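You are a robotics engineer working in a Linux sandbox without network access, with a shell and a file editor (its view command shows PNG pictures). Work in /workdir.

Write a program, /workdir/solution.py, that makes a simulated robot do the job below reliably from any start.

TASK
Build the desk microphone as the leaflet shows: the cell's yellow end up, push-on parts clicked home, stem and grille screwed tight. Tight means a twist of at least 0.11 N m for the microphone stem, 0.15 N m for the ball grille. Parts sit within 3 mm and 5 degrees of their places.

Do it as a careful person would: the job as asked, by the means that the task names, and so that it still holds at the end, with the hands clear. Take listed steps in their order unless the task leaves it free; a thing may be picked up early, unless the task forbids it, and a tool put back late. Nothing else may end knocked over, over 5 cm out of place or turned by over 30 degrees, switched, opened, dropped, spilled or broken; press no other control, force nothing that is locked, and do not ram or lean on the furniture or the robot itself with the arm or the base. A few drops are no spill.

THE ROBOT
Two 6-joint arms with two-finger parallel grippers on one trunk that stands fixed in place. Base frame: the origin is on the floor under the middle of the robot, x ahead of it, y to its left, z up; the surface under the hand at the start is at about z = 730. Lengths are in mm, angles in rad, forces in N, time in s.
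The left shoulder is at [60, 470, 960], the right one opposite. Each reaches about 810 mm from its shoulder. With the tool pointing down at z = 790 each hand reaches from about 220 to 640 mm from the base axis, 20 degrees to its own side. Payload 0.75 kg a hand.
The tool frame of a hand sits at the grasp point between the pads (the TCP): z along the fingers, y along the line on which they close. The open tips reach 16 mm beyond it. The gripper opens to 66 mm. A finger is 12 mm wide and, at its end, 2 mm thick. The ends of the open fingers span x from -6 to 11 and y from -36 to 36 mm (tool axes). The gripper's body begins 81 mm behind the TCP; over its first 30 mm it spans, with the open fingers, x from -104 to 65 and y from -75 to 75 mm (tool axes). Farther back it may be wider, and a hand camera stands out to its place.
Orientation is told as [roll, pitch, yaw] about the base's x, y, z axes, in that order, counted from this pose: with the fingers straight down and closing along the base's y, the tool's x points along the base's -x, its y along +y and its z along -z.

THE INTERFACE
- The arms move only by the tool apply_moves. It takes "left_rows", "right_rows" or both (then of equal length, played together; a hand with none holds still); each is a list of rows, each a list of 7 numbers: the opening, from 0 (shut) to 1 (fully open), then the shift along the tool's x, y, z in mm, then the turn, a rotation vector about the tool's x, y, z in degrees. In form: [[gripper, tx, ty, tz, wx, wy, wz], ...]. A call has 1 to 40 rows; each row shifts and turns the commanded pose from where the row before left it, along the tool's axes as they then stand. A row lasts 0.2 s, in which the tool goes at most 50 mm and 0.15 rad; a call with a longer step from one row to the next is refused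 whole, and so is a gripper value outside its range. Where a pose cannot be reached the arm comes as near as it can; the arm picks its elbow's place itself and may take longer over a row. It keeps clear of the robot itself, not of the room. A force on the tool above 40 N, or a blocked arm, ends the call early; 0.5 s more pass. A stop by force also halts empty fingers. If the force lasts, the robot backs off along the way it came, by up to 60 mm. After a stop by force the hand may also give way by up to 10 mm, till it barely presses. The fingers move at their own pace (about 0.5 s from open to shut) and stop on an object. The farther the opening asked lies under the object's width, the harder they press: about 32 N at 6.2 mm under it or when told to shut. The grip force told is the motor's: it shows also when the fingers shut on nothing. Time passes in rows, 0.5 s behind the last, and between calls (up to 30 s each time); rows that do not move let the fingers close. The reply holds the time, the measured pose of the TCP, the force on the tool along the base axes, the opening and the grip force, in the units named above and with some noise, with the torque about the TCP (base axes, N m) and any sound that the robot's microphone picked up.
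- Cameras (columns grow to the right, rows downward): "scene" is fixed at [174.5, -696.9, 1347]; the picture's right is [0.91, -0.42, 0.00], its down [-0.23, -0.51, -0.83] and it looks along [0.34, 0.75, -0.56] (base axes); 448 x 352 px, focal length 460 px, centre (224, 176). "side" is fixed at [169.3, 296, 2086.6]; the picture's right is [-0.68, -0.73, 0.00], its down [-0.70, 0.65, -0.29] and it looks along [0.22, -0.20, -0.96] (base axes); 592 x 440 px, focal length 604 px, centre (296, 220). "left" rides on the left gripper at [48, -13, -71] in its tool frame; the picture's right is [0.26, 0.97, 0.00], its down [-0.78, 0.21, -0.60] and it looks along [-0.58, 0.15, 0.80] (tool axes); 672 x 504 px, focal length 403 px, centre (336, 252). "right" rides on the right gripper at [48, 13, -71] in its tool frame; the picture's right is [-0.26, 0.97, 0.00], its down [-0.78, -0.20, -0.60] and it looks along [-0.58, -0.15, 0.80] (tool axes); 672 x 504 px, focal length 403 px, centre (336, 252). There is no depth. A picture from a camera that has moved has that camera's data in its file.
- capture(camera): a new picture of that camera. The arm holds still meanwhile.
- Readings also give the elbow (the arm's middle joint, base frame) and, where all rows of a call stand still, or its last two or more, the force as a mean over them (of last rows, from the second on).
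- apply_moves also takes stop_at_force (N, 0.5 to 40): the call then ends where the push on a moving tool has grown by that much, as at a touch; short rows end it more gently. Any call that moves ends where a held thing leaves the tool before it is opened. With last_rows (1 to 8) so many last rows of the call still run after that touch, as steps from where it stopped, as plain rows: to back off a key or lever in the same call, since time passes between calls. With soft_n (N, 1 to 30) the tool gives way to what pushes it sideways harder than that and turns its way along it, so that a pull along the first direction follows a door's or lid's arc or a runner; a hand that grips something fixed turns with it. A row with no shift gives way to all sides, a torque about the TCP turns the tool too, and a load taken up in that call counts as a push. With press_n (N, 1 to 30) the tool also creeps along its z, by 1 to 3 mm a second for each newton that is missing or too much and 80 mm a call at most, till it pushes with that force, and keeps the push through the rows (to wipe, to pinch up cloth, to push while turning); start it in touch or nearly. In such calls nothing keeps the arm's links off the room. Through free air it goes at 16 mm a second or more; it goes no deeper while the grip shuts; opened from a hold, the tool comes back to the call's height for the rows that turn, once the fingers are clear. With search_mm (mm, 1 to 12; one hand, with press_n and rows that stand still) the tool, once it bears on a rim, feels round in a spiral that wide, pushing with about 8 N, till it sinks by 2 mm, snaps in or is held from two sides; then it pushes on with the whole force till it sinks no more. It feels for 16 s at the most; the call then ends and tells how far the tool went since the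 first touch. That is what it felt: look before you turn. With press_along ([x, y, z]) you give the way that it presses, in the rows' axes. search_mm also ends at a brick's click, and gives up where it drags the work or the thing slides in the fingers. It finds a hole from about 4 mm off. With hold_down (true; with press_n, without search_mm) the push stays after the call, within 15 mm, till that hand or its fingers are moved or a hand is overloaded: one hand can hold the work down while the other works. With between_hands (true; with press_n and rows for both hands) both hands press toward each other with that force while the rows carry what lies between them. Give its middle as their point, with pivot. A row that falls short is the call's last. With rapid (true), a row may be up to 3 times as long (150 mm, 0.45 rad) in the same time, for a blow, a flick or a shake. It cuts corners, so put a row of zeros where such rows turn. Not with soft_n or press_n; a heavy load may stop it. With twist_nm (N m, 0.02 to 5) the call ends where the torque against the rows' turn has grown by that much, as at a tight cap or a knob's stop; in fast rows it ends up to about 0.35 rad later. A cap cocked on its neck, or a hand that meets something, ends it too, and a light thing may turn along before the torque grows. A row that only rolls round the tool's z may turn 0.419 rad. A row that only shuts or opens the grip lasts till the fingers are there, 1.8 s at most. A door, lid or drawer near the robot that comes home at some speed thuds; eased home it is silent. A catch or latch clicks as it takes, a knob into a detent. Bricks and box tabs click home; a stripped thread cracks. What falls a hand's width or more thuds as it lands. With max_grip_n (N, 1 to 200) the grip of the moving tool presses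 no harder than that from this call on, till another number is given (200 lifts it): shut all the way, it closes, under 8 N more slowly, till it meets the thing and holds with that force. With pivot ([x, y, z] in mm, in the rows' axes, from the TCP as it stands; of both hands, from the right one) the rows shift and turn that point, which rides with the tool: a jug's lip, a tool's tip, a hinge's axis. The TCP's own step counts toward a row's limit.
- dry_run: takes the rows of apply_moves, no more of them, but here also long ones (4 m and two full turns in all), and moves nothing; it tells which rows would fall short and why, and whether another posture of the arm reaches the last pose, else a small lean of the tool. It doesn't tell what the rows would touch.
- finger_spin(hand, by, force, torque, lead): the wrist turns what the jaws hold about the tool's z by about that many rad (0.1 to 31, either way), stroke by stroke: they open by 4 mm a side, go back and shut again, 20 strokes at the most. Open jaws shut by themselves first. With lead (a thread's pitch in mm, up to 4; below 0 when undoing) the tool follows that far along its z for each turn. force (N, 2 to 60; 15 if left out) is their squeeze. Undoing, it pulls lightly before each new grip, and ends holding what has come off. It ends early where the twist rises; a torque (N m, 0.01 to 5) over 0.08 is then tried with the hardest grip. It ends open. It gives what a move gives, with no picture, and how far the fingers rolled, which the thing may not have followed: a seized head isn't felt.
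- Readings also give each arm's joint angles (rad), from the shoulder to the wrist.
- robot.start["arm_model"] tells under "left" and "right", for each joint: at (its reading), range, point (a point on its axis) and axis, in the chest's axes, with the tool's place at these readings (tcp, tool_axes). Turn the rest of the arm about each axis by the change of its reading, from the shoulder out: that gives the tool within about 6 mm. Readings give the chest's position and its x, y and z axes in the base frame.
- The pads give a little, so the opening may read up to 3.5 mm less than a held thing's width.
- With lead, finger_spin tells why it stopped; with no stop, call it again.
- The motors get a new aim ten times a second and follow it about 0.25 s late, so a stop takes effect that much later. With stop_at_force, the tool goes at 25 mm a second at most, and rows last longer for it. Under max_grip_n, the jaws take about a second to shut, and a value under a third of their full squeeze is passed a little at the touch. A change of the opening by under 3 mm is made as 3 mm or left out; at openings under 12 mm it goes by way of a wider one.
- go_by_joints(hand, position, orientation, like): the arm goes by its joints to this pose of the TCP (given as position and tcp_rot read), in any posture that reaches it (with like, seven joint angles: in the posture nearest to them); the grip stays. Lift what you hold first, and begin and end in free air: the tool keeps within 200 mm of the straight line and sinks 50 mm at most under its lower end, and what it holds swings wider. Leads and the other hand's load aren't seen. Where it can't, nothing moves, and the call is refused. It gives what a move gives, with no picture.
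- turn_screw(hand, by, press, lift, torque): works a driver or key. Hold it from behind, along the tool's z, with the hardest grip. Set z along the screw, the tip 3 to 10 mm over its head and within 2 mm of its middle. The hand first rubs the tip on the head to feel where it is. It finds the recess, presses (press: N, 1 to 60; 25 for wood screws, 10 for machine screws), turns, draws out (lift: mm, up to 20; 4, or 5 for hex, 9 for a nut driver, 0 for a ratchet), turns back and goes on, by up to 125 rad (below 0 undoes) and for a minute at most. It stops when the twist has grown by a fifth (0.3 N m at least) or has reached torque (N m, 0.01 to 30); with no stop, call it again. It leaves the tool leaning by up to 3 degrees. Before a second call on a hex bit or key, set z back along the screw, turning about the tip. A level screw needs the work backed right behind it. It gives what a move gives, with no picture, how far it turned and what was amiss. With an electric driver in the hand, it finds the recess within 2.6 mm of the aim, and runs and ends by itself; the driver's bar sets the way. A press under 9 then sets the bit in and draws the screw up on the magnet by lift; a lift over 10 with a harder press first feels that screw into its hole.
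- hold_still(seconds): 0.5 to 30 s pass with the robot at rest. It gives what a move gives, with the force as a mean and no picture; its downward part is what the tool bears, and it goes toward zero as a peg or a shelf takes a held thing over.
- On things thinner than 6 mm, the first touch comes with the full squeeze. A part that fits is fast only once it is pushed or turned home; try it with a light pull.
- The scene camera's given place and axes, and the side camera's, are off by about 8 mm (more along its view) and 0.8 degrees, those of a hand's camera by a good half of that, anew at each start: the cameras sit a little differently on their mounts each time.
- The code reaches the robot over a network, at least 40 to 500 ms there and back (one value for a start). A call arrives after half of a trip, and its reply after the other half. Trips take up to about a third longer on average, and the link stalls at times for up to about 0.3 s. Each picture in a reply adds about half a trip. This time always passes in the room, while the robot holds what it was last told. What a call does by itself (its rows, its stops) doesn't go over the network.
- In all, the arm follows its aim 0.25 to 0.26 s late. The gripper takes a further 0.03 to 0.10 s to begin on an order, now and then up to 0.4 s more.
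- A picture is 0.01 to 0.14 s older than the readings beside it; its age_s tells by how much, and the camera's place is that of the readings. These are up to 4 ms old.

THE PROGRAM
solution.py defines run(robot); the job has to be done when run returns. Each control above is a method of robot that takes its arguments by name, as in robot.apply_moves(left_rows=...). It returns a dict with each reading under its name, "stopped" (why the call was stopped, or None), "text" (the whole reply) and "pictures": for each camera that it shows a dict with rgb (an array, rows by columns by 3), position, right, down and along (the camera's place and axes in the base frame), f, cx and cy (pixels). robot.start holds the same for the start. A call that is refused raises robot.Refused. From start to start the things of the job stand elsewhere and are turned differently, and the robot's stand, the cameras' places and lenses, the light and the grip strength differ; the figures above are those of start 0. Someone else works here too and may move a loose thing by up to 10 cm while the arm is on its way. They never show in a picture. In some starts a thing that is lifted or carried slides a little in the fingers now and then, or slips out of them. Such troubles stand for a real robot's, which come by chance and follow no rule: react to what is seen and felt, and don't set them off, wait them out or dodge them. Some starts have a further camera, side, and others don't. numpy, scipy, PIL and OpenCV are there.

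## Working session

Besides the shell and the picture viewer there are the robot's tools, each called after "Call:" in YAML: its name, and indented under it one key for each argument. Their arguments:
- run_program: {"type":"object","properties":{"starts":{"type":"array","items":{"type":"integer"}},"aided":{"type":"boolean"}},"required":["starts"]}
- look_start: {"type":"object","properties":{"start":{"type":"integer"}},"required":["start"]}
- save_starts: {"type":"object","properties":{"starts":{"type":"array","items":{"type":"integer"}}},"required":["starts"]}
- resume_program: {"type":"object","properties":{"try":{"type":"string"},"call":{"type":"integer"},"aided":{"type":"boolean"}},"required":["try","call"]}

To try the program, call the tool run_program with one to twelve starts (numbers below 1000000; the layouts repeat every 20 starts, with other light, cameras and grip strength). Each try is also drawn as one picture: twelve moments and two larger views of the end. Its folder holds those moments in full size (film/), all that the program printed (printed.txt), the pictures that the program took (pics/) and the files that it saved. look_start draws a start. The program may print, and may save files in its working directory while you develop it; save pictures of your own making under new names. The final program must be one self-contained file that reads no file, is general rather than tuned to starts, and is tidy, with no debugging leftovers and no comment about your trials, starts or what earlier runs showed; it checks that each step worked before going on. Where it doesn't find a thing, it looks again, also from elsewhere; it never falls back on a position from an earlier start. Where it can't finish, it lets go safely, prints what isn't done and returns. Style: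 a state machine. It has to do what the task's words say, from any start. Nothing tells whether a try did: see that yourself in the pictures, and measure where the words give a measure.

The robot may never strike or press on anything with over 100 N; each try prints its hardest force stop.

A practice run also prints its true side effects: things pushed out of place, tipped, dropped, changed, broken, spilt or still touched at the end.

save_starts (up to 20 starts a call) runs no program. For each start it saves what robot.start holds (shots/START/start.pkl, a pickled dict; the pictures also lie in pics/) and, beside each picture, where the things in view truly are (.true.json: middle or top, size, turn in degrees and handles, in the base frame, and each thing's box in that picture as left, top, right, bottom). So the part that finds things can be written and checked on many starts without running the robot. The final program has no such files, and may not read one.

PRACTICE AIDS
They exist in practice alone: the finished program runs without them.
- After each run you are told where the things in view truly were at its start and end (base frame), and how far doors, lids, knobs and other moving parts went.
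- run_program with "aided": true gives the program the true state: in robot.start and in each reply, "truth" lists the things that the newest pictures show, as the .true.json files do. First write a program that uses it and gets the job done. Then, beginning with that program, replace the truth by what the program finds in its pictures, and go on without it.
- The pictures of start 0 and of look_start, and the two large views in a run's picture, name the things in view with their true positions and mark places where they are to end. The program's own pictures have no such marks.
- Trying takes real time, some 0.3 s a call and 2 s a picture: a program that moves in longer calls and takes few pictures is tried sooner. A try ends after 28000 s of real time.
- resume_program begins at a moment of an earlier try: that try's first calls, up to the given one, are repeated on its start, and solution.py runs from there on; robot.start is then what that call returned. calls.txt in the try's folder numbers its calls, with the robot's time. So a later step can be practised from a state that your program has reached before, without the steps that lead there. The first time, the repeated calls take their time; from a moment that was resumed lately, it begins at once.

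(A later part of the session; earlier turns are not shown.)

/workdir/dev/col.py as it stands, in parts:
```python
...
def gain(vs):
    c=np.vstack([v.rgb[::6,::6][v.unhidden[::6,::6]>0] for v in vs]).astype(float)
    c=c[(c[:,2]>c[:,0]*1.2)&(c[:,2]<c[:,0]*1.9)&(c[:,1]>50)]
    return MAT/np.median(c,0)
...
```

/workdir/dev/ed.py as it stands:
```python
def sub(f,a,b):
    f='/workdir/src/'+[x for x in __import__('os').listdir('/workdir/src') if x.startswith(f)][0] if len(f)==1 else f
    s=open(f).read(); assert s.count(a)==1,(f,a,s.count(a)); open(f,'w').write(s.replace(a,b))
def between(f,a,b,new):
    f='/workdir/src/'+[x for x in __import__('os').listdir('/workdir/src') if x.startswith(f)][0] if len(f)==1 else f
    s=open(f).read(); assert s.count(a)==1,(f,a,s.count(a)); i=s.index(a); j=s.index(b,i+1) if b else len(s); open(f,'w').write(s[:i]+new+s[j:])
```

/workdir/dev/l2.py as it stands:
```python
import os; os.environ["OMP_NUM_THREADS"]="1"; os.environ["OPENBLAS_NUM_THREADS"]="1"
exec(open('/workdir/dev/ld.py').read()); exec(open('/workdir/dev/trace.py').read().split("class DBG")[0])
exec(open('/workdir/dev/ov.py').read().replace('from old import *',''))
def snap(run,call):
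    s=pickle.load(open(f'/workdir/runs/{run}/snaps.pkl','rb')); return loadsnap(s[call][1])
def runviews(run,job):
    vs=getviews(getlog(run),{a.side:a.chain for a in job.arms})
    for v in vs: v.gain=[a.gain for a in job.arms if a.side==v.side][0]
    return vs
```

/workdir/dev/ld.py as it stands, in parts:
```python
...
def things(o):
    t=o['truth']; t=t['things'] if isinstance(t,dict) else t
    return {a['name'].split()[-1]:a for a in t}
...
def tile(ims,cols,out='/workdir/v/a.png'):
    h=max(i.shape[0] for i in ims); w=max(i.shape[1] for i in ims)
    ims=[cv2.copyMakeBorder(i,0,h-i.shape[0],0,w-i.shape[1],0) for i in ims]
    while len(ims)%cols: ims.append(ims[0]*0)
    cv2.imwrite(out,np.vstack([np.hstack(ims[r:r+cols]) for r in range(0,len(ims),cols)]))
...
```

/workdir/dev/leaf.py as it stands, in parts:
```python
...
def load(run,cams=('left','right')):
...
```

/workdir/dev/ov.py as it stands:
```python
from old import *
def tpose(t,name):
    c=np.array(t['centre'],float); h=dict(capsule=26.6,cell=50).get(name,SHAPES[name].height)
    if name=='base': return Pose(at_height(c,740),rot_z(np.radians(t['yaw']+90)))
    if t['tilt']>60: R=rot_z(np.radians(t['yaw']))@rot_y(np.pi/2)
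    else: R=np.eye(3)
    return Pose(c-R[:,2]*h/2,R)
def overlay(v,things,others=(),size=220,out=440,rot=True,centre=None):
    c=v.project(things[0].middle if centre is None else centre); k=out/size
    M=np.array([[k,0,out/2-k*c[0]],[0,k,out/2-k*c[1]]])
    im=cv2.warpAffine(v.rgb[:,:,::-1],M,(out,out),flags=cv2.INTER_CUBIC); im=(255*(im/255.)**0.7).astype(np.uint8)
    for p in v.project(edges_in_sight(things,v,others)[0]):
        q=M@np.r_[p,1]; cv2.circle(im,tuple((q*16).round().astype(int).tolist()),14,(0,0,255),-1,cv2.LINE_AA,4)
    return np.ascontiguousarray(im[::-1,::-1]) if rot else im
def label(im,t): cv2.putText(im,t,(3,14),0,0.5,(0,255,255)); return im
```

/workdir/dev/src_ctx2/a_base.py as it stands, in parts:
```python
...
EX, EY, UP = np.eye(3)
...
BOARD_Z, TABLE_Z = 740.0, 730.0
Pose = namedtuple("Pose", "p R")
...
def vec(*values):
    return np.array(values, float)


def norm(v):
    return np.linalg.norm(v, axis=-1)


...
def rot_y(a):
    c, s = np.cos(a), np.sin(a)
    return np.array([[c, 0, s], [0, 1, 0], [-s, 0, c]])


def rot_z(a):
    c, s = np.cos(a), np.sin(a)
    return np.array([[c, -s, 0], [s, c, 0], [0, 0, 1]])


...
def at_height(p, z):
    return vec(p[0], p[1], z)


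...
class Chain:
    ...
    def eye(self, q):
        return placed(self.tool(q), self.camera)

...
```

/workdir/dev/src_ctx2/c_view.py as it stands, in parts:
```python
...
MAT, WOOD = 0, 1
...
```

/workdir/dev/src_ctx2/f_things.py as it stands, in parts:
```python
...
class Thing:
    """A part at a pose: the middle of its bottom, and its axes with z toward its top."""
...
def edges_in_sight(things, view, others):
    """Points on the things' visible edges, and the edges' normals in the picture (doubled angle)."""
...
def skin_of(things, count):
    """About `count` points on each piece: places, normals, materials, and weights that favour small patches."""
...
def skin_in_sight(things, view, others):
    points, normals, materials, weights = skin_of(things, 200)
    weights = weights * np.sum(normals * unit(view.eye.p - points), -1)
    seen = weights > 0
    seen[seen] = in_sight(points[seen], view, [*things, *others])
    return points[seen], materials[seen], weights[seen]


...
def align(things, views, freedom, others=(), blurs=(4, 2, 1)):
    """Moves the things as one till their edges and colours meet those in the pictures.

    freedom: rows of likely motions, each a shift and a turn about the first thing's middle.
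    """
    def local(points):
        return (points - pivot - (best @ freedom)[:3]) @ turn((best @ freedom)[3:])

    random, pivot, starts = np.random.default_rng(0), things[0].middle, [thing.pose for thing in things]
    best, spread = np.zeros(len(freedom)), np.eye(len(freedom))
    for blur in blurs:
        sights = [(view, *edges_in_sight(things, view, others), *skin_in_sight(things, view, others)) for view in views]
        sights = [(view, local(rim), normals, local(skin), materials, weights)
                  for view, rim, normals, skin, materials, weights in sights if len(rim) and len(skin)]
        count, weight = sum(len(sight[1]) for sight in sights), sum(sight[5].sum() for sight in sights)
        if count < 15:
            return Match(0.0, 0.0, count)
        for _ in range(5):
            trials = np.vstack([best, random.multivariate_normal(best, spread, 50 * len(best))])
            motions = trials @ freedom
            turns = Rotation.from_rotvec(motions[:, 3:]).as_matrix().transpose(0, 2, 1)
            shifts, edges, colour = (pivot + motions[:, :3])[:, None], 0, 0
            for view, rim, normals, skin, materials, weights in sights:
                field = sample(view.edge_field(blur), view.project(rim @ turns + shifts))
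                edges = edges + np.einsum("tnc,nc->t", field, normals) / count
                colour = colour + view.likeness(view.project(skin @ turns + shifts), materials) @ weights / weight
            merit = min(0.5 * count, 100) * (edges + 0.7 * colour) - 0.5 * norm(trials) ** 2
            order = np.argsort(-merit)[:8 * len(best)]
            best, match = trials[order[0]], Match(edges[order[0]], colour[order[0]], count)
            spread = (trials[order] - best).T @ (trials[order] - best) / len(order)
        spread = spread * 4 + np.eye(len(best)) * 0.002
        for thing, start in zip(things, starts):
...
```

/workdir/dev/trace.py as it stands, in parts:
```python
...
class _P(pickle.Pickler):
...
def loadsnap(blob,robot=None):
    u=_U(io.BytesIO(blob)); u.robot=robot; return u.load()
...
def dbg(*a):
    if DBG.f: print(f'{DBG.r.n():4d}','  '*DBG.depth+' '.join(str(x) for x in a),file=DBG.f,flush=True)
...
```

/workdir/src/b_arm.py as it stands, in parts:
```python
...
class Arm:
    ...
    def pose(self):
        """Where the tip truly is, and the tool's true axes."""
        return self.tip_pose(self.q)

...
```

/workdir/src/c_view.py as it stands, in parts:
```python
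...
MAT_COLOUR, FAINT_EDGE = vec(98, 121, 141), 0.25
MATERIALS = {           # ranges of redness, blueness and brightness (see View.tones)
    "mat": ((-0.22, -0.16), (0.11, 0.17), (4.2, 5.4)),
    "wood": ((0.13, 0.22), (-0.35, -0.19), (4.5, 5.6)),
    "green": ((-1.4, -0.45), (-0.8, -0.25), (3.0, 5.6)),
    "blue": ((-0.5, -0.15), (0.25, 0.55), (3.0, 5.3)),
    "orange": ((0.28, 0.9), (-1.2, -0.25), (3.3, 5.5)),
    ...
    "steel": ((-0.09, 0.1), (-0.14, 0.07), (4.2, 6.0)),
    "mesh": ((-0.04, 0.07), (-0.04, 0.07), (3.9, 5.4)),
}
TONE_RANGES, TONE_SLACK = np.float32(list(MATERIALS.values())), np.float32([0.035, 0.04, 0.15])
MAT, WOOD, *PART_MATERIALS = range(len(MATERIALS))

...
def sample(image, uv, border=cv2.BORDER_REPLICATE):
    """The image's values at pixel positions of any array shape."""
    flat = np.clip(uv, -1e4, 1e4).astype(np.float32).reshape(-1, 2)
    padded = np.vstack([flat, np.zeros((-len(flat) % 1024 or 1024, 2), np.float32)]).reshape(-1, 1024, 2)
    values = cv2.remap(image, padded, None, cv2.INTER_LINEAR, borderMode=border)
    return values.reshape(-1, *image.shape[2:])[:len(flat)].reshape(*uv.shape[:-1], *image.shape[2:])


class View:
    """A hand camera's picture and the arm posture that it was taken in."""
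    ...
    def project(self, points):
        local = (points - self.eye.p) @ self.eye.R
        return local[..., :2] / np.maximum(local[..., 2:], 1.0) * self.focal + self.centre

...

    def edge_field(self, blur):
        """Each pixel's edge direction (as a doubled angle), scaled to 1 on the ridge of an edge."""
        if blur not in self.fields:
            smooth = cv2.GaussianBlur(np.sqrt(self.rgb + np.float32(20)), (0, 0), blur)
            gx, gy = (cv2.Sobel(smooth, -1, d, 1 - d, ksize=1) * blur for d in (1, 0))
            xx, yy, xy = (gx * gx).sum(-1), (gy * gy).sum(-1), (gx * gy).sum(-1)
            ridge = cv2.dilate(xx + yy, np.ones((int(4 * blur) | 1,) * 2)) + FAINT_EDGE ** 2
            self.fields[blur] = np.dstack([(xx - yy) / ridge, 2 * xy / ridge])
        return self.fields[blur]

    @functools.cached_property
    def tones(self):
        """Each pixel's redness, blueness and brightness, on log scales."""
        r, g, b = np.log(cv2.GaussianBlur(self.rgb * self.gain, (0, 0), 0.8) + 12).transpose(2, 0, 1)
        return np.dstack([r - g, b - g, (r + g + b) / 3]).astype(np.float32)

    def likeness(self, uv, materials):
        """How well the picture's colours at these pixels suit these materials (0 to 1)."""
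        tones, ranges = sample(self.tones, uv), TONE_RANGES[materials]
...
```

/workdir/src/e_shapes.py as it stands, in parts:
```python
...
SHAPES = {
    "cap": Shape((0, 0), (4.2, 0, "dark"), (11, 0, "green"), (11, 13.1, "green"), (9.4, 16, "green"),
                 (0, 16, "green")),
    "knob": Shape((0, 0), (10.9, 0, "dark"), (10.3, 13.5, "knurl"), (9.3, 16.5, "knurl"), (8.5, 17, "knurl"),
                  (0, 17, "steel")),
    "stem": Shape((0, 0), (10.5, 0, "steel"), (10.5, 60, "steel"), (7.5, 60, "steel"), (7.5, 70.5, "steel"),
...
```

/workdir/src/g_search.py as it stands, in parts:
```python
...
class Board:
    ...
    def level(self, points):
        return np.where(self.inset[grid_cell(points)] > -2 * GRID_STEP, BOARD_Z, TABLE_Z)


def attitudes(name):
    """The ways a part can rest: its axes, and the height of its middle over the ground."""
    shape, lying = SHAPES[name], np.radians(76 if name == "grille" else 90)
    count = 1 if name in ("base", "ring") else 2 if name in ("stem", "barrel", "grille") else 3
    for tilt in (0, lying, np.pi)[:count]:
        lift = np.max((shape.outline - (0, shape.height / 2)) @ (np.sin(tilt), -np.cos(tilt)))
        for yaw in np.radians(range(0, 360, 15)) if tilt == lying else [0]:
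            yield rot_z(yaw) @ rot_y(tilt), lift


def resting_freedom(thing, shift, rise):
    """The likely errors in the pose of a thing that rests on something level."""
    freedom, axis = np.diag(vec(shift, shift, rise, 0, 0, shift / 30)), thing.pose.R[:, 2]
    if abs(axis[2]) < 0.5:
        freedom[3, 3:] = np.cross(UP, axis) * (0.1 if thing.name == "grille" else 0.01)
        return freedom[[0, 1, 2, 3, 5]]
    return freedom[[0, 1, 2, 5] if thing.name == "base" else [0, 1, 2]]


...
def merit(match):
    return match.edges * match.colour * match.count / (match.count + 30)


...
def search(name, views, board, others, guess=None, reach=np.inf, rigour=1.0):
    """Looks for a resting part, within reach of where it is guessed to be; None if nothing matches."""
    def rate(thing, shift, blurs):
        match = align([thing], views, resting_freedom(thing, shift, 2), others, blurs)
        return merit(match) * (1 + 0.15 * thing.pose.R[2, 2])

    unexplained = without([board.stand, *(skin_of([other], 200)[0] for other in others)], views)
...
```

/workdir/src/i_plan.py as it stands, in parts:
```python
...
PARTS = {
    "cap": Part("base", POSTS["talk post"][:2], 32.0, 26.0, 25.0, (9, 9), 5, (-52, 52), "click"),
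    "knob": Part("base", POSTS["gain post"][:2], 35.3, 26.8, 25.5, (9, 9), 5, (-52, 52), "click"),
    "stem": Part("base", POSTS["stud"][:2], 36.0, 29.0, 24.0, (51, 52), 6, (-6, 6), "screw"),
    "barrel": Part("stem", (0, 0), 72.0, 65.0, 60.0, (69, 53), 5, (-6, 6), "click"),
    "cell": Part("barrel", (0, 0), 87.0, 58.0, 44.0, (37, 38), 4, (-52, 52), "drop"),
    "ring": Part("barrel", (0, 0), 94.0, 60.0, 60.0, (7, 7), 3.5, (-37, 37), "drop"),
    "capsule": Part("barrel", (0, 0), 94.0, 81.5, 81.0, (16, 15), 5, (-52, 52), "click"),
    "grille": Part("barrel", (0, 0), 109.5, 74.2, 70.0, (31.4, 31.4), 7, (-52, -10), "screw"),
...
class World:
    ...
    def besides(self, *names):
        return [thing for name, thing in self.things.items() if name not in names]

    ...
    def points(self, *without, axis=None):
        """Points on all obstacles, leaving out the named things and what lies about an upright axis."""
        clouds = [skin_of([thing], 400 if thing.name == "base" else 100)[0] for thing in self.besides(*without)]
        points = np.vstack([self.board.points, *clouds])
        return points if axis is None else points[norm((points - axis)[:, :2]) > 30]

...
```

View /workdir/v/a.png

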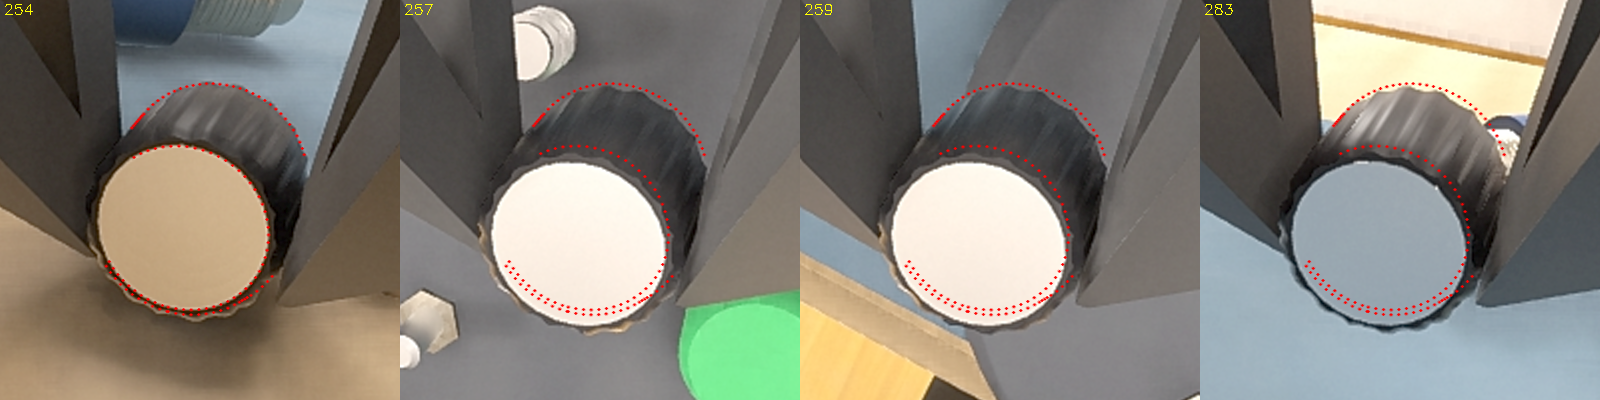

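```bash
cd /workdir; python - <<'E'
exec(open('/workdir/dev/ed.py').read())
sub('c','''    "mesh": ((-0.04, 0.07), (-0.04, 0.07), (3.9, 5.4)),
}''','''    "mesh": ((-0.04, 0.07), (-0.04, 0.07), (3.9, 5.4)),
    "mirror": ((-0.09, 0.1), (-0.14, 0.07), (4.2, 6.0)),        # where it faces the ceiling
}''')
sub('c','MAT, WOOD, *PART_MATERIALS = range','MAT, WOOD, *PART_MATERIALS, MIRROR = range')
sub('e','(0, 17, "steel")','(0, 17, "mirror")')
sub('f','    seen = weights > 0\n','    seen = (weights > 0) & ((materials != MIRROR) | (normals[:, 2] > 0.5))\n')
sub('i','(9, 9), 5, (-52, 52), "click"),\n    "knob"','(9, 9), 5, (-42, 42), "click"),\n    "knob"')
sub('i','(9, 9), 5, (-52, 52), "click"),\n    "stem"','(9, 9), 5, (-42, 42), "click"),\n    "stem"')
sub('i','(16, 15), 5, (-52, 52)','(16, 15), 5, (-42, 42)')
E
grep -h "search grille" runs/03[89]_start*/dbg.txt | awk '$1>200' | cut -c1-150 | head -70; dev/sum.sh 039 | grep -A2 "start23\|start18" | cut -c1-700
```

```text
 220   search grille [ 344.  -244.3  768.1] ax [0. 0. 1.] e0.37 c0.89 n73 m0.24 true [ 351. -242.  768.] tilt 0 yaw -13.0 (2.7s)
 248   search grille [ 344.9 -243.8  767. ] ax [0. 0. 1.] e0.35 c0.90 n140 m0.26 true [ 351. -242.  768.] tilt 0 yaw -13.0 (2.5s)
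 689   search grille [ 345.  -243.4  769.6] ax [0. 0. 1.] e0.27 c0.76 n239 m0.18 true [ 351. -242.  768.] tilt 0 yaw -13.0 
 661   search grille [ 307.3 -217.5  765.8] ax [0. 0. 1.] e0.26 c0.81 n244 m0.19 true [ 306. -217.  768.] tilt 0 yaw -7.0 
 705   search grille [ 269.2 -135.5  767.9] ax [ 0. -0.  1.] e0.26 c0.77 n246 m0.18 true [ 267. -134.  768.] tilt 0 yaw -20.0 
 663   search grille [ 423.8 -217.7  768.2] ax [0. 0. 1.] e0.27 c0.76 n235 m0.18 true [ 421. -216.  768.] tilt 0 yaw -36.0 
 603   search grille [ 535.3 -314.3  767.9] ax [0. 0. 1.] e0.29 c0.80 n238 m0.21 true [ 537. -313.  768.] tilt 0 yaw 97.0 
 726   search grille [266.4 204.9 769. ] ax [0. 0. 1.] e0.32 c0.86 n231 m0.24 true [264. 206. 768.] tilt 0 yaw 81.0 
 614   search grille [ 421.5 -123.7  769.5] ax [0. 0. 1.] e0.29 c0.77 n242 m0.20 true [ 417. -125.  768.] tilt 0 yaw 59.0 
 698   search grille [ 561.1 -314.7  769.3] ax [0. 0. 1.] e0.24 c0.70 n248 m0.15 true [ 554. -313.  768.] tilt 0 yaw -136.0 
 267   search grille [ 375.4 -222.   771.9] ax [0. 0. 1.] e0.27 c0.94 n231 m0.23 true [ 375. -224.  768.] tilt 0 yaw -100.0 (3.6s)
 869   search grille [ 376.2 -223.   769.3] ax [0. 0. 1.] e0.25 c0.90 n250 m0.20 true [ 375. -224.  768.] tilt 0 yaw -100.0 
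 652   search grille [ 315.1 -246.7  768.5] ax [0. 0. 1.] e0.27 c0.81 n228 m0.20 true [ 311. -247.  768.] tilt 0 yaw -104.0 
 657   search grille [ 317.7 -253.   766. ] ax [-0.396  0.755  0.523] e0.27 c0.93 n218 m0.23 true [ 311. -247.  768.] tilt 0 yaw -104.0 
 662   search grille [ 314.4 -248.9  768.4] ax [0. 0. 1.] e0.35 c0.81 n234 m0.25 true [ 311. -247.  768.] tilt 0 yaw -104.0 
 667   search grille [ 316.3 -252.4  766. ] ax [-0.167  0.779  0.604] e0.31 c0.89 n219 m0.24 true [ 311. -247.  768.] tilt 0 yaw -104.0 
 672   search grille [ 316.2 -246.7  763.2] ax [0. 0. 1.] e0.23 c0.88 n214 m0.18 true [ 311. -247.  768.] tilt 0 yaw -104.0 
 677   search grille [ 315.9 -251.1  764.4] ax [0. 0. 1.] e0.28 c0.87 n252 m0.22 true [ 311. -247.  768.] tilt 0 yaw -104.0 
 714   search grille [ 405.7 -174.5  770. ] ax [-0. -0.  1.] e0.28 c0.89 n267 m0.22 true [ 402. -174.  768.] tilt 0 yaw 2.0 
 669   search grille [ 568.5 -222.5  767.7] ax [0. 0. 1.] e0.23 c0.75 n287 m0.16 true [ 572. -218.  768.] tilt 0 yaw -110.0 
 496   search grille [ 548.5 -271.7  766.8] ax [0. 0. 1.] e0.31 c0.87 n284 m0.24 true [ 556. -270.  768.] tilt 0 yaw 96.0 (3.6s)
 777   search grille [ 558.3 -277.8  763.6] ax [-0.751  0.47   0.463] e0.22 c0.93 n189 m0.18 true [ 556. -270.  768.] tilt 0 yaw 96.0 
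 782   search grille [ 549.9 -272.2  767. ] ax [0. 0. 1.] e0.25 c0.98 n206 m0.22 true [ 556. -270.  768.] tilt 0 yaw 96.0 
 787   search grille [ 550.8 -273.7  765.2] ax [0. 0. 1.] e0.22 c0.82 n273 m0.16 true [ 556. -270.  768.] tilt 0 yaw 96.0 
 829   search grille [ 553.  -267.2  766.2] ax [0. 0. 1.] e0.35 c0.81 n149 m0.23 true [ 560. -265.  768.] tilt 0 yaw 87.0 (3.1s)
 834   search grille [ 554.3 -269.1  765.5] ax [0. 0. 1.] e0.20 c0.77 n269 m0.14 true [ 560. -265.  768.] tilt 0 yaw 87.0 
 686   search grille [ 507.5 -196.9  769.7] ax [0. 0. 1.] e0.25 c0.77 n261 m0.18 true [ 505. -196.  768.] tilt 0 yaw 141.0 
 204   search grille [ 502.4 -240.4  768.9] ax [0. 0. 1.] e0.28 c0.91 n223 m0.23 true [ 505. -243.  768.] tilt 0 yaw -85.0 (3.7s)
 237   search grille [ 503.1 -241.5  768. ] ax [0. 0. 1.] e0.30 c0.90 n173 m0.23 true [ 505. -243.  768.] tilt 0 yaw -85.0 (3.1s)
 723   search grille [ 313.9 -235.8  768.8] ax [0. 0. 1.] e0.22 c0.83 n266 m0.16 true [ 315. -235.  768.] tilt 0 yaw -74.0 
--- 039_start18
| @60: drag | cap@90: F O C | knob@139: F O C | stem@190: F D F D F O S C | barrel@361: F F D F O C | cell@459: F O C | ring@510: F O C | capsule@564: F O C P C | grille@647: F F F F F F D F O S C finish t=1099 n=860
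   END cap:z+0 knob:z+0 stem:z+0 barrel:z+0,xy+0+1,t1 cell:z+0,t1 ring:z+0,t1 capsule:z+0,t1 grille:z+0,xy+0+2,t1
--
--- 039_start23
| cap@60: F D | knob@99: F D | @136: drag | cap@168: F O C | knob@217: F O C P C | stem@302: F F D F O S C | barrel@445: F F D [468 the left arm was stopped: stopped in row 1 (left hand): the held thing left the tool; the commanded pose is now the measured one] R SV F D F O C | cell@580: F O C | ring@632: F O C | capsule@685: F O C P C | grille@772: F F F [800 the right arm was stopped: stopped in row 3 (right hand): the held thing left the tool; the commanded pose is now the measured one] R SV F O S C ST C finish t=1345 n=1036
   END cap:z+0 knob:z+0 stem:z+0 barrel:z+0,xy+0+0,t1 cell:z+0,t1 ring:z+0,t1 capsule:z+0,t1 grille:z+0,xy-1-1,t1
```

```bash
cd /workdir; cat > /tmp/a.py <<'E'
exec(open('/workdir/dev/l2.py').read())
ims=[]
for run,call,sets in (('039_start18',647,((648,652,(315.1,-246.7,768.5)),(668,672,(316.2,-246.7,763.2)),(673,677,(315.9,-251.1,764.4)))),('039_start23',772,((783,787,(550.8,-273.7,765.2)),))):
  job=snap(run,call); vs=runviews(run,job)
  for lo,hi,p in sets:
    for v in vs:
        if lo<=v.i<=hi:
            t=Thing('grille',Pose(vec(*p)-UP*27.4,np.eye(3)))
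            ims.append(label(overlay(v,[t],size=240,out=400),str(v.i)))
tile(ims,4)
E
python /tmp/a.py; sed -n '/ 787 /,/ 804 /p' runs/039_start23/dbg.txt | cut -c1-200
```

```text
 787   search grille [ 550.8 -273.7  765.2] ax [0. 0. 1.] e0.22 c0.82 n273 m0.16 true [ 556. -270.  768.] tilt 0 yaw 96.0 
 797   lower r to [ 550.8 -273.7  769.2] miss [ 0.2  0.2 -0. ] n8 trim [ -1.8   1.2  -0.7 -11.3  -4.8   2.1] F[-3.1 -1.4  2.1] w66.0 
 798   shut r grille at [ 551.6 -272.7  768.9] F[-4.2 -2.8  2.3] w47.0 grip 27.7 
 799   align(hand) x1 grille [ 0.4 -0.7 11.6] ax [-0.426 -0.004 -0.905] moved [-1.8 -0.7 -0.3] e0.24 c0.81 n200 m0.17 true [-1.5  4.9 11.1] 
 799   align(hand) x1 grille [ 3.5 -0.1  8.8] ax [-0.467 -0.012 -0.884] moved [ 1.3 -0.1 -3.2] e0.36 c0.70 n196 m0.22 true [-1.5  4.9 11.1] 
 800   apply_moves STOPPED stopped in row 3 (right hand): the held thing left the tool; the commanded pose is now the measured one 
 800   !! TROUBLE the right arm was stopped: stopped in row 3 (right hand): the held thing left the tool; the commanded pose is now the measured one @ play < send < glide < fetch
 800 == recover grille t=1025
 804 == survey grille t=1029
```

View /workdir/v/a.png

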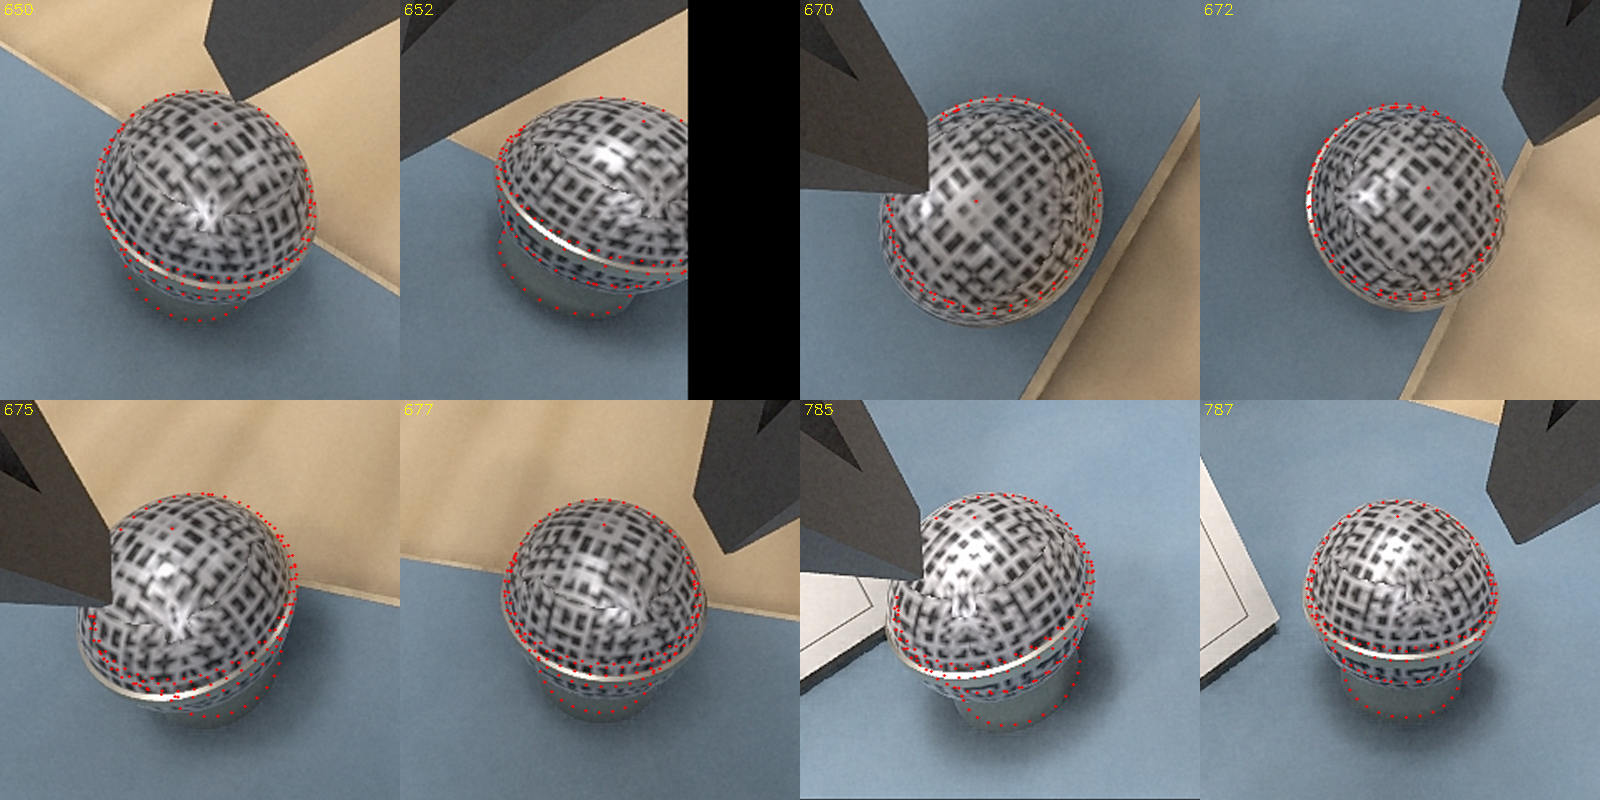

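```bash
cd /workdir; ls runs | tail -60 | tr '\n' ' '; nproc; cat > /tmp/g1.py <<'E'
exec(open('/workdir/dev/l2.py').read())
import glob,re
cases=[]
for d in sorted(glob.glob('/workdir/runs/03[4-9]_start*')):
    run=d.split('/')[-1]
    try: L=open(d+'/dbg.txt').read().split('\n'); sn=pickle.load(open(d+'/snaps.pkl','rb'))
    except Exception as e: continue
    if min(sn)>70: continue
    last=None; todo=[]
    for l in L:
        m=re.match(r'\s*(\d+) == (\w+) ?(\w*)',l)
        if m: last=(int(m[1]),m[2],m[3])
        m=re.match(r'\s*(\d+)\s+search (\w+) .*true \[([^\]]*)\] tilt (\d+)',l)
        if m and last[1]=='fetch' and last[0] in sn: todo.append((last[0],int(m[1]),m[2],[float(x) for x in m[3].split()],int(m[4]),l))
    if not todo: continue
    job=snap(run,todo[0][0]); vs=runviews(run,job)
    for a,b,n,tr,tilt,l in todo:
        job=snap(run,a); views=[v for v in vs if a<v.i<=b]
        if n not in job.world.things or not views: continue
        W=job.world
        if not hasattr(W.board,'stand'): W.board.stand=W.board.points[len(W.board.fittings):-324]
        cases.append(dict(run=run,a=a,name=n,true=tr,tilt=tilt,views=views,board=W.board,others=W.besides(n),guess=W.things[n],line=l))
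print(len(cases),Counter(c['name'] for c in cases))
with open('/workdir/dev/close.pkl','wb') as f: _P(f).dump(cases)
E
time python /tmp/g1.py
```

```text
017_start11 017_start26 017_start5 018_start11 019_start11 020_start11 021_start11 022_start11 023_start11 024_start0 024_start1 024_start2 024_start3 024_start4 024_start5 024_start6 024_start7 024_start8 024_start9 025_start1 025_start7 026_start1 027_start12 028_start0 028_start11 028_start6 029_start11 030_start11 031_start11 032_start11 033_start11 034_start0 034_start12 034_start19 034_start3 034_start6 034_start8 035_start6 037_start12 037_start19 037_start21 037_start22 037_start24 037_start25 037_start27 038_start10 038_start11 038_start13 038_start14 038_start15 038_start16 038_start9 039_start17 039_start18 039_start20 039_start23 039_start28 039_start39 039_start41 040_start100 2
352 Counter({'barrel': 75, 'knob': 61, 'stem': 57, 'grille': 41, 'cap': 38, 'cell': 29, 'capsule': 27, 'ring': 24})
real	0m40.847s
user	0m35.815s
sys	0m3.279s
```

```bash
cd /workdir; cat > /tmp/g2.py <<'E'
exec(open('/workdir/dev/l2.py').read())
import sys
cases=[c for c in loadsnap(open('/workdir/dev/close.pkl','rb').read()) if c['name']=='grille']
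def field(self, blur):
    if blur not in self.fields:
        root=np.sqrt(self.rgb*self.gain.astype(np.float32)+np.float32(20)); grey=root.mean(-1,keepdims=True)
        smooth = cv2.GaussianBlur(LUM*grey+CHR*(root-grey), (0, 0), blur)
        gx, gy = (cv2.Sobel(smooth, -1, d, 1 - d, ksize=1) * blur for d in (1, 0))
        xx, yy, xy = (gx * gx).sum(-1), (gy * gy).sum(-1), (gx * gy).sum(-1)
        ridge = cv2.dilate(xx + yy, np.ones((int(4 * blur) | 1,) * 2)) + FAINT_EDGE ** 2
        self.fields[blur] = np.dstack([(xx - yy) / ridge, 2 * xy / ridge])
    return self.fields[blur]
View.edge_field=field
LUM,CHR=float(sys.argv[1]),float(sys.argv[2])
if len(sys.argv)>3: TONE_RANGES[list(MATERIALS).index('mesh'),2]=(3.3,5.7)
rows=[]
for c in cases:
    for v in c['views']: v.fields={}
    out=[]
    rng=np.random.default_rng(1)
    base=at_height(c['true'],740)
    ps=[];ms=[]
    for k in range(4):
        t=Thing('grille',Pose(at_height(c['guess'].middle,740)+np.r_[rng.normal(0,3,2),0],np.eye(3)))
        align([t],c['views'],resting_freedom(t,3.5,2),c['others'],(4,2,1.5)); m=align([t],c['views'],resting_freedom(t,1.5,2),c['others'],(2,1))
        ps.append(t.middle); ms.append(merit(m))
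    best=ps[np.argmax(ms)]; ly=[]
    for yaw in range(0,360,60):
        R=rot_z(np.radians(yaw))@rot_y(np.radians(76)); t=Thing('grille',Pose(at_height(best,764.5)-R[:,2]*30.8,R))
        align([t],c['views'],resting_freedom(t,3.5,2),c['others'],(4,2,1.5)); ly.append(merit(align([t],c['views'],resting_freedom(t,1.5,2),c['others'],(2,1))))
    rows.append([norm(np.array(ps)-best).max(),best[2],max(ms),max(ly),max(ly)/max(ms)])
rows=np.array(rows); np.set_printoptions(precision=2)
print(sys.argv[1:],'spread, z, merit, lying, ratio'); print(np.percentile(rows,[0,10,50,90,100],axis=0))
E
(python /tmp/g2.py 1 1 & python /tmp/g2.py 0.5 2; wait; python /tmp/g2.py 0.3 2.5 & python /tmp/g2.py 0.5 2 w; wait)
```

```text
['1', '1'] spread, z, merit, lying, ratio
[[  0.03 765.33   0.     0.     0.53]
 [  0.08 766.89   0.14   0.12   0.7 ]
 [  0.37 768.55   0.18   0.17   0.99]
 [  3.95 770.47   0.22   0.22   1.11]
 [ 20.72 771.16   0.3    0.24   1.72]]
['0.3', '2.5'] spread, z, merit, lying, ratio
[[  0.03 766.7    0.     0.     0.38]
 [  0.05 767.74   0.2    0.14   0.61]
 [  0.12 769.23   0.24   0.27   1.12]
 [  1.66 770.64   0.32   0.35   1.25]
 [ 18.23 773.77   0.4    0.37   2.83]]bash: 20920 Killed                     python /tmp/g2.py 0.5 2
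bash: 20924 Killed                     python /tmp/g2.py 0.5 2 w
```

```bash
cd /workdir; free -m | head -2; cat > /tmp/g0.py <<'E'
exec(open('/workdir/dev/l2.py').read())
cases=loadsnap(open('/workdir/dev/close.pkl','rb').read())
import re
for n in PARTS:
    cs=[c for c in cases if c['name']==n]
    with open(f'/workdir/dev/close_{n}.pkl','wb') as f: _P(f).dump(cs)
    dz=[]
    for c in cs:
        m=re.search(r'search \w+ \[([^\]]*)\]',c['line'])
        if m: dz.append(float(m[1].split()[2])-c['true'][2])
    print(n,np.percentile(dz,[0,10,50,90,100]))
E
python /tmp/g0.py; rm dev/close.pkl; sed -i "s#cases=\[c for c in loadsnap(open('/workdir/dev/close.pkl','rb').read()) if c\['name'\]=='grille'\]#cases=loadsnap(open('/workdir/dev/close_grille.pkl','rb').read())#" /tmp/g2.py; (python /tmp/g2.py 0.5 2 & python /tmp/g2.py 0.5 2 w; wait)
```

```text
               total        used        free      shared  buff/cache   available
Mem:            3984         342        3658          13         206        3642
cap [-1.4 -0.7  0.1  1.2  1.7]
knob [-2.1 -1.2 -0.1  1.3  9.7]
stem [-1.9 -0.7  0.   1.3  2.8]
barrel [-2.3 -1.  -0.1  1.2  3. ]
cell [-3.1 -2.2 -1.1  0.2  1.3]
ring [-2.6 -1.7 -0.5  0.8  1. ]
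capsule [-0.7 -0.5  0.8  2.3  3.4]
grille [-9.5 -3.8  0.1  1.8  4.3]
['0.5', '2', 'w'] spread, z, merit, lying, ratio
[[  0.03 766.86   0.     0.     0.44]
 [  0.04 767.84   0.19   0.15   0.68]
 [  0.19 769.03   0.23   0.25   1.12]
 [  1.82 770.62   0.3    0.32   1.31]
 [ 18.46 774.09   0.37   0.34   2.56]]
['0.5', '2'] spread, z, merit, lying, ratio
[[  0.02 766.86   0.     0.     0.4 ]
 [  0.06 767.88   0.19   0.13   0.62]
 [  0.25 769.18   0.23   0.24   1.07]
 [  2.05 770.6    0.3    0.31   1.26]
 [ 18.32 774.33   0.37   0.33   2.56]]
```

```bash
cd /workdir; python - <<'E'
exec(open('/workdir/dev/ed.py').read())
between('c','    def edge_field','    @functools.cached_property','''    def edge_field(self, blur, tint):
        """Each pixel's edge direction (as a doubled angle), scaled to 1 on the ridge of an edge.

        With `tint` over 1, changes of hue count for more and those of brightness for less.
        """
        if (blur, tint) not in self.fields:
            root = np.sqrt(np.float32(self.rgb * self.gain + 20))
            grey = root.mean(-1, keepdims=True)
            smooth = cv2.GaussianBlur(grey / tint + (root - grey) * tint, (0, 0), blur)
            gx, gy = (cv2.Sobel(smooth, -1, d, 1 - d, ksize=1) * blur for d in (1, 0))
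            xx, yy, xy = (gx * gx).sum(-1), (gy * gy).sum(-1), (gx * gy).sum(-1)
            ridge = cv2.dilate(xx + yy, np.ones((int(4 * blur) | 1,) * 2)) + FAINT_EDGE ** 2
            self.fields[blur, tint] = np.dstack([(xx - yy) / ridge, 2 * xy / ridge])
        return self.fields[blur, tint]

''')
sub('f','''    best, spread = np.zeros(len(freedom)), np.eye(len(freedom))
''','''    best, spread = np.zeros(len(freedom)), np.eye(len(freedom))
    tint = 2 if any(thing.name == "grille" for thing in things) else 1      # its mesh is full of grey edges
''')
sub('f','view.edge_field(blur)','view.edge_field(blur, tint)')
sub('g','''np.cross(UP, axis) * (0.1 if thing.name == "grille" else 0.01)''','''np.cross(UP, axis) * (0.03 if thing.name == "grille" else 0.01)''')
sub('g','''        return merit(match) * (1 + 0.15 * thing.pose.R[2, 2])
''','''        levels = vec(board.level(thing.middle), BOARD_Z, BOARD_Z + SHAPES["base"].height)
        afloat = np.abs(skin_of([thing], 400)[0][:, 2].min() - levels).min()
        return merit(match) * (1 + 0.15 * thing.pose.R[2, 2]) / (1 + (max(0, afloat - 2.5) / 5) ** 2)
''')
sub('g','np.radians(76 if','np.radians(75 if')
E
cat > /tmp/g3.py <<'E'
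exec(open('/workdir/dev/l2.py').read())
import sys,re
for n in sys.argv[1:]:
  res=[]
  for c in loadsnap(open(f'/workdir/dev/close_{n}.pkl','rb').read()):
    for v in c['views']: v.fields={}
    t=search(n,c['views'],c['board'],c['others'],c['guess'],70)
    m=re.search(r'search \w+ \[([^\]]*)\] ax \[([^\]]*)\]',c['line'])
    old=(vec(*map(float,m[1].split())),vec(*map(float,m[2].split()))) if m else None
    if t is None: 
        print(n,c['run'],c['a'],'NONE',old,c['true'],norm(c['guess'].middle-c['true']).round()); continue
    ok=(abs(t.pose.R[2,2])>0.9)==(c['tilt']<45 or c['tilt']>135) and norm(t.middle-c['true'])<12
    res.append(merit(align([t],c['views'],resting_freedom(t,.1,.1),c['others'],(1,))))
    if not ok or old is None or norm(old[0]-t.middle)>1.5 or old[1]@t.pose.R[:,2]<0.99: print(n,c['run'],c['a'],'ok' if ok else 'WRONG',t.middle,t.pose.R[:,2],'old',*(old or ()),'true',c['true'],c['tilt'])
    for v in c['views']: v.fields={}; v.__dict__.pop('tones',None)
  print(n,'merit',np.array2string(np.percentile(res,[0,10,50,100]),precision=2))
E
(python /tmp/g3.py grille cap cell ring capsule > /tmp/o1 & python /tmp/g3.py knob stem barrel > /tmp/o2; wait); cat /tmp/o1 /tmp/o2 | cut -c1-170
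```

```text
grille 034_start0 666 ok [ 568.4 -224.6  769.6] [0. 0. 1.] old [ 568.7 -223.3  768.6] [0. 0. 1.] true [572.0, -218.0, 768.0] 0
grille 034_start12 211 NONE None [552.0, -191.0, 768.0] 208.0
grille 034_start12 316 NONE None [552.0, -191.0, 768.0] 208.0
grille 034_start3 762 WRONG [ 559.5 -278.7  764. ] [-0.8  0.5  0.4] old [ 548.6 -271.7  768.7] [0. 0. 1.] true [556.0, -270.0, 768.0] 0
grille 034_start6 655 ok [ 531.4 -271.8  768.8] [0. 0. 1.] old [ 532.3 -273.7  768.7] [0. 0. 1.] true [531.0, -271.0, 768.0] 0
grille 034_start8 669 ok [ 507.9 -196.5  769.3] [0. 0. 1.] old [ 508.7 -196.4  768. ] [0. 0. 1.] true [505.0, -196.0, 768.0] 0
grille 037_start12 764 ok [ 556.2 -191.9  770.2] [0. 0. 1.] old [ 556.6 -190.3  769.7] [0. 0. 1.] true [552.0, -191.0, 768.0] 0
grille 037_start21 705 ok [ 313.9 -235.3  769. ] [0. 0. 1.] old [ 314.9 -236.4  759.8] [-0.4  0.9  0.3] true [315.0, -235.0, 768.0] 0
grille 037_start21 711 ok [ 313.7 -235.4  769.2] [0. 0. 1.] old [ 315.  -236.6  758.5] [-0.4  0.8  0.3] true [315.0, -235.0, 768.0] 0
grille 037_start22 681 ok [ 546.1 -323.1  770.8] [0. 0. 1.] old [ 545.7 -322.2  772.3] [0. 0. 1.] true [543.0, -322.0, 768.0] 0
grille 037_start24 631 ok [ 431.8 -451.1  769.2] [0. 0. 1.] old [ 432.1 -449.2  770.4] [0. 0. 1.] true [431.0, -449.0, 768.0] 0
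grille 037_start25 700 WRONG [ 465.4 -328.6  766.3] [-0.4  0.8  0.4] old [ 462.8 -322.6  766.5] [0. 0. 1.] true [466.0, -317.0, 768.0] 0
grille 037_start27 635 WRONG [308.4 -16.5 766.3] [-0.7 -0.7  0.3] old [308.5 -17.8 765.6] [-0.8 -0.5  0.5] true [297.0, -23.0, 768.0] 0
grille 037_start27 641 ok [303.2 -22.3 770. ] [0. 0. 1.] old [302.3 -23.7 767.7] [0. 0. 1.] true [297.0, -23.0, 768.0] 0
grille 038_start10 684 ok [ 345.8 -244.9  770.8] [0. 0. 1.] old [ 345.  -243.4  769.6] [0. 0. 1.] true [351.0, -242.0, 768.0] 0
grille 038_start11 656 ok [ 308.2 -218.3  767.9] [0. 0. 1.] old [ 307.3 -217.5  765.8] [0. 0. 1.] true [306.0, -217.0, 768.0] 0
grille 038_start13 658 WRONG [ 413.9 -211.6  765.5] [ 0.7 -0.6  0.3] old [ 423.8 -217.7  768.2] [0. 0. 1.] true [421.0, -216.0, 768.0] 0
grille 038_start14 598 ok [ 534.8 -315.5  769.1] [0. 0. 1.] old [ 535.3 -314.3  767.9] [0. 0. 1.] true [537.0, -313.0, 768.0] 0
grille 038_start15 60 NONE None [315.0, -41.0, 768.0] 87.0
grille 038_start15 720 ok [267.2 205.5 770.3] [0. 0. 1.] old [266.4 204.9 769. ] [0. 0. 1.] true [264.0, 206.0, 768.0] 0
grille 038_start9 692 ok [ 560.  -313.1  769.9] [0. 0. 1.] old [ 561.1 -314.7  769.3] [0. 0. 1.] true [554.0, -313.0, 768.0] 0
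grille 039_start18 652 ok [ 315.  -246.8  768.6] [0. 0. 1.] old [ 317.7 -253.   766. ] [-0.4  0.8  0.5] true [311.0, -247.0, 768.0] 0
grille 039_start18 662 ok [ 314.9 -246.5  768.8] [0. 0. 1.] old [ 316.3 -252.4  766. ] [-0.2  0.8  0.6] true [311.0, -247.0, 768.0] 0
grille 039_start18 667 ok [ 313.7 -248.5  766.6] [0. 0. 1.] old [ 316.2 -246.7  763.2] [0. 0. 1.] true [311.0, -247.0, 768.0] 0
grille 039_start18 672 ok [ 314.7 -246.2  769.1] [0. 0. 1.] old [ 315.9 -251.1  764.4] [0. 0. 1.] true [311.0, -247.0, 768.0] 0
grille 039_start20 664 ok [ 567.6 -224.2  768.2] [0. 0. 1.] old [ 568.5 -222.5  767.7] [0. 0. 1.] true [572.0, -218.0, 768.0] 0
grille 039_start23 772 WRONG [ 558.  -278.   765.4] [-0.8  0.5  0.3] old [ 558.3 -277.8  763.6] [-0.8  0.5  0.5] true [556.0, -270.0, 768.0] 0
grille 039_start23 777 ok [ 549.9 -271.9  768.7] [0. 0. 1.] old [ 549.9 -272.2  767. ] [0. 0. 1.] true [556.0, -270.0, 768.0] 0
grille 039_start23 782 WRONG [ 558.4 -278.5  763.7] [-0.7  0.5  0.4] old [ 550.8 -273.7  765.2] [0. 0. 1.] true [556.0, -270.0, 768.0] 0
grille 039_start23 829 WRONG [ 561.  -271.7  765.9] [-0.8  0.5  0.4] old [ 554.3 -269.1  765.5] [0. 0. 1.] true [560.0, -265.0, 768.0] 0
grille 039_start28 681 WRONG [ 520.2 -205.8  763.3] [-0.8  0.5  0.3] old [ 507.5 -196.9  769.7] [0. 0. 1.] true [505.0, -196.0, 768.0] 0
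grille merit [0.18 0.21 0.25 0.37]
cap merit [0.52 0.54 0.58 0.63]
cell merit [0.26 0.32 0.54 0.62]
ring merit [0.53 0.61 0.65 0.67]
capsule merit [0.3  0.33 0.43 0.49]
knob 037_start19 177 ok [371.7 343.5 739.5] [-0.1  1.   0. ] old true [375.0, 342.0, 741.0] 90
knob 037_start19 215 ok [372.1 343.3 739.4] [-0.1  1.  -0. ] old true [375.0, 342.0, 741.0] 90
knob 037_start19 253 ok [371.8 343.6 739.6] [-0.1  1.   0. ] old true [375.0, 342.0, 741.0] 90
knob 037_start19 285 ok [371.9 344.1 739.8] [-0.1  1.   0. ] old true [375.0, 342.0, 741.0] 90
knob 037_start19 324 ok [371.7 343.7 739.6] [-0.  1.  0.] old true [375.0, 342.0, 741.0] 90
knob 037_start19 362 ok [371.7 343.8 739.6] [-0.  1.  0.] old true [375.0, 342.0, 741.0] 90
knob 037_start19 400 ok [371.6 344.1 739.8] [-0.1  1.   0. ] old true [375.0, 342.0, 741.0] 90
knob 037_start19 432 ok [371.8 343.4 739.4] [-0.1  1.   0. ] old true [375.0, 342.0, 741.0] 90
knob 039_start39 172 ok [371.4 343.1 740. ] [-0.1  1.   0. ] old true [375.0, 342.0, 741.0] 90
knob 039_start39 204 ok [371.5 343.1 740. ] [-0.1  1.   0. ] old [387.2 271.3 750.7] [0. 0. 1.] true [375.0, 342.0, 741.0] 90
knob 039_start39 337 ok [388.  169.9 750.7] [ 0. -1.  0.] old [387.7 173.2 750.6] [0. 0. 1.] true [391.0, 168.0, 751.0] 90
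knob 039_start39 347 ok [387.9 169.7 750.9] [ 0. -1. -0.] old [387.6 173.6 750.5] [0. 0. 1.] true [391.0, 168.0, 751.0] 90
knob 039_start39 357 ok [388.  169.9 750.5] [ 0. -1.  0.] old [387.7 173.4 750.4] [0. 0. 1.] true [391.0, 168.0, 751.0] 90
knob 039_start39 367 ok [388.  169.5 750.8] [ 0. -1. -0.] old [387.7 173.9 750. ] [0. 0. 1.] true [391.0, 168.0, 751.0] 90
knob 039_start39 377 ok [388.  169.2 751.1] [ 0. -1. -0.] old [387.7 172.8 750.7] [0. 0. 1.] true [391.0, 168.0, 751.0] 90
knob 039_start39 387 ok [388.  169.9 750.5] [ 0. -1. -0.] old [387.6 173.2 750.5] [0. 0. 1.] true [391.0, 168.0, 751.0] 90
knob 039_start39 397 ok [388.1 170.4 750.5] [ 0. -1.  0.] old [387.9 173.3 750.8] [0. 0. 1.] true [391.0, 168.0, 751.0] 90
knob merit [0.33 0.35 0.44 0.59]
stem 039_start41 263 ok [540.  205.4 750.6] [-0.5 -0.9 -0. ] old [536.4 206.9 749. ] [-0.5 -0.9  0. ] true [538.0, 207.0, 750.0] 90
stem merit [0.2  0.21 0.37 0.49]
barrel merit [0.29 0.31 0.35 0.46]
```

```bash
cd /workdir; cat > /tmp/g4.py <<'E'
exec(open('/workdir/dev/l2.py').read())
cases=[c for c in loadsnap(open('/workdir/dev/close_grille.pkl','rb').read()) if norm(c['guess'].middle-c['true'])<20]
np.set_printoptions(precision=2)
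T={'collar':[],'band':[],'mesh':[]}; E={}
ims=[]
for k,c in enumerate(cases):
    for v in c['views']: v.fields={}
    t=Thing('grille',Pose(at_height(c['true'],741),np.eye(3)))
    align([t],c['views'],resting_freedom(t,3.5,2),c['others'],(4,2,1.5)); m=align([t],c['views'],resting_freedom(t,1.5,2),c['others'],(2,1))
    for v in c['views']:
        pts,mat,w=skin_in_sight([t],v,[]); h=pts[:,2]-t.pose.p[2]; r=norm((pts-t.pose.p)[:,:2]); tones=sample(v.tones,v.project(pts))
        T['collar']+=list(tones[h<13.3]); T['band']+=list(tones[(r>24.2)]); T['mesh']+=list(tones[h>35])
        pts,nn=edges_in_sight([t],v,[]); f=(sample(v.edge_field(1,2),v.project(pts))*nn).sum(1); h=(pts[:,2]-t.pose.p[2]).round(1); r=norm((pts-t.pose.p)[:,:2]).round(1)
        for a,b,x in zip(h,r,f): E.setdefault((a,b) if a in(0,13.3,29.8,33) else ('sil',int(a//14)),[]).append(x)
        if c['run'] in('039_start28','038_start13','037_start25'): ims.append(label(overlay(v,[t],size=200,out=500),str(v.i)))
    for v in c['views']: v.fields={}; v.__dict__.pop('tones',None)
for k in T: print(k,len(T[k]),np.percentile(T[k],[5,25,50,75,95],axis=0).T.astype(float).round(2).tolist())
for k in E: print(k,len(E[k]),round(float(np.mean(E[k])),2))
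tile(ims[:6],3)
E
python /tmp/g4.py
```

```text
collar 780 [[-0.18, -0.15, -0.14, -0.12, -0.08], [0.01, 0.04, 0.06, 0.09, 0.12], [3.87, 4.04, 4.17, 4.29, 4.47]]
band 498 [[-0.08, -0.02, 0.01, 0.04, 0.1], [-0.12, -0.05, -0.02, 0.02, 0.08], [4.25, 4.55, 4.73, 4.93, 5.31]]
mesh 3436 [[-0.05, 0.0, 0.02, 0.04, 0.08], [-0.06, 0.0, 0.02, 0.04, 0.07], [4.14, 4.53, 4.75, 4.91, 5.23]]
(np.float64(0.0), np.float64(16.5)) 827 0.22
(np.float64(13.3), np.float64(16.5)) 289 0.09
('sil', 0) 186 0.1
('sil', 1) 1185 0.2
(np.float64(29.8), np.float64(24.9)) 1320 0.47
(np.float64(33.0), np.float64(24.9)) 2090 0.41
('sil', 2) 950 0.43
(np.float64(33.0), np.float64(23.9)) 1796 0.18
('sil', 3) 882 0.54
```

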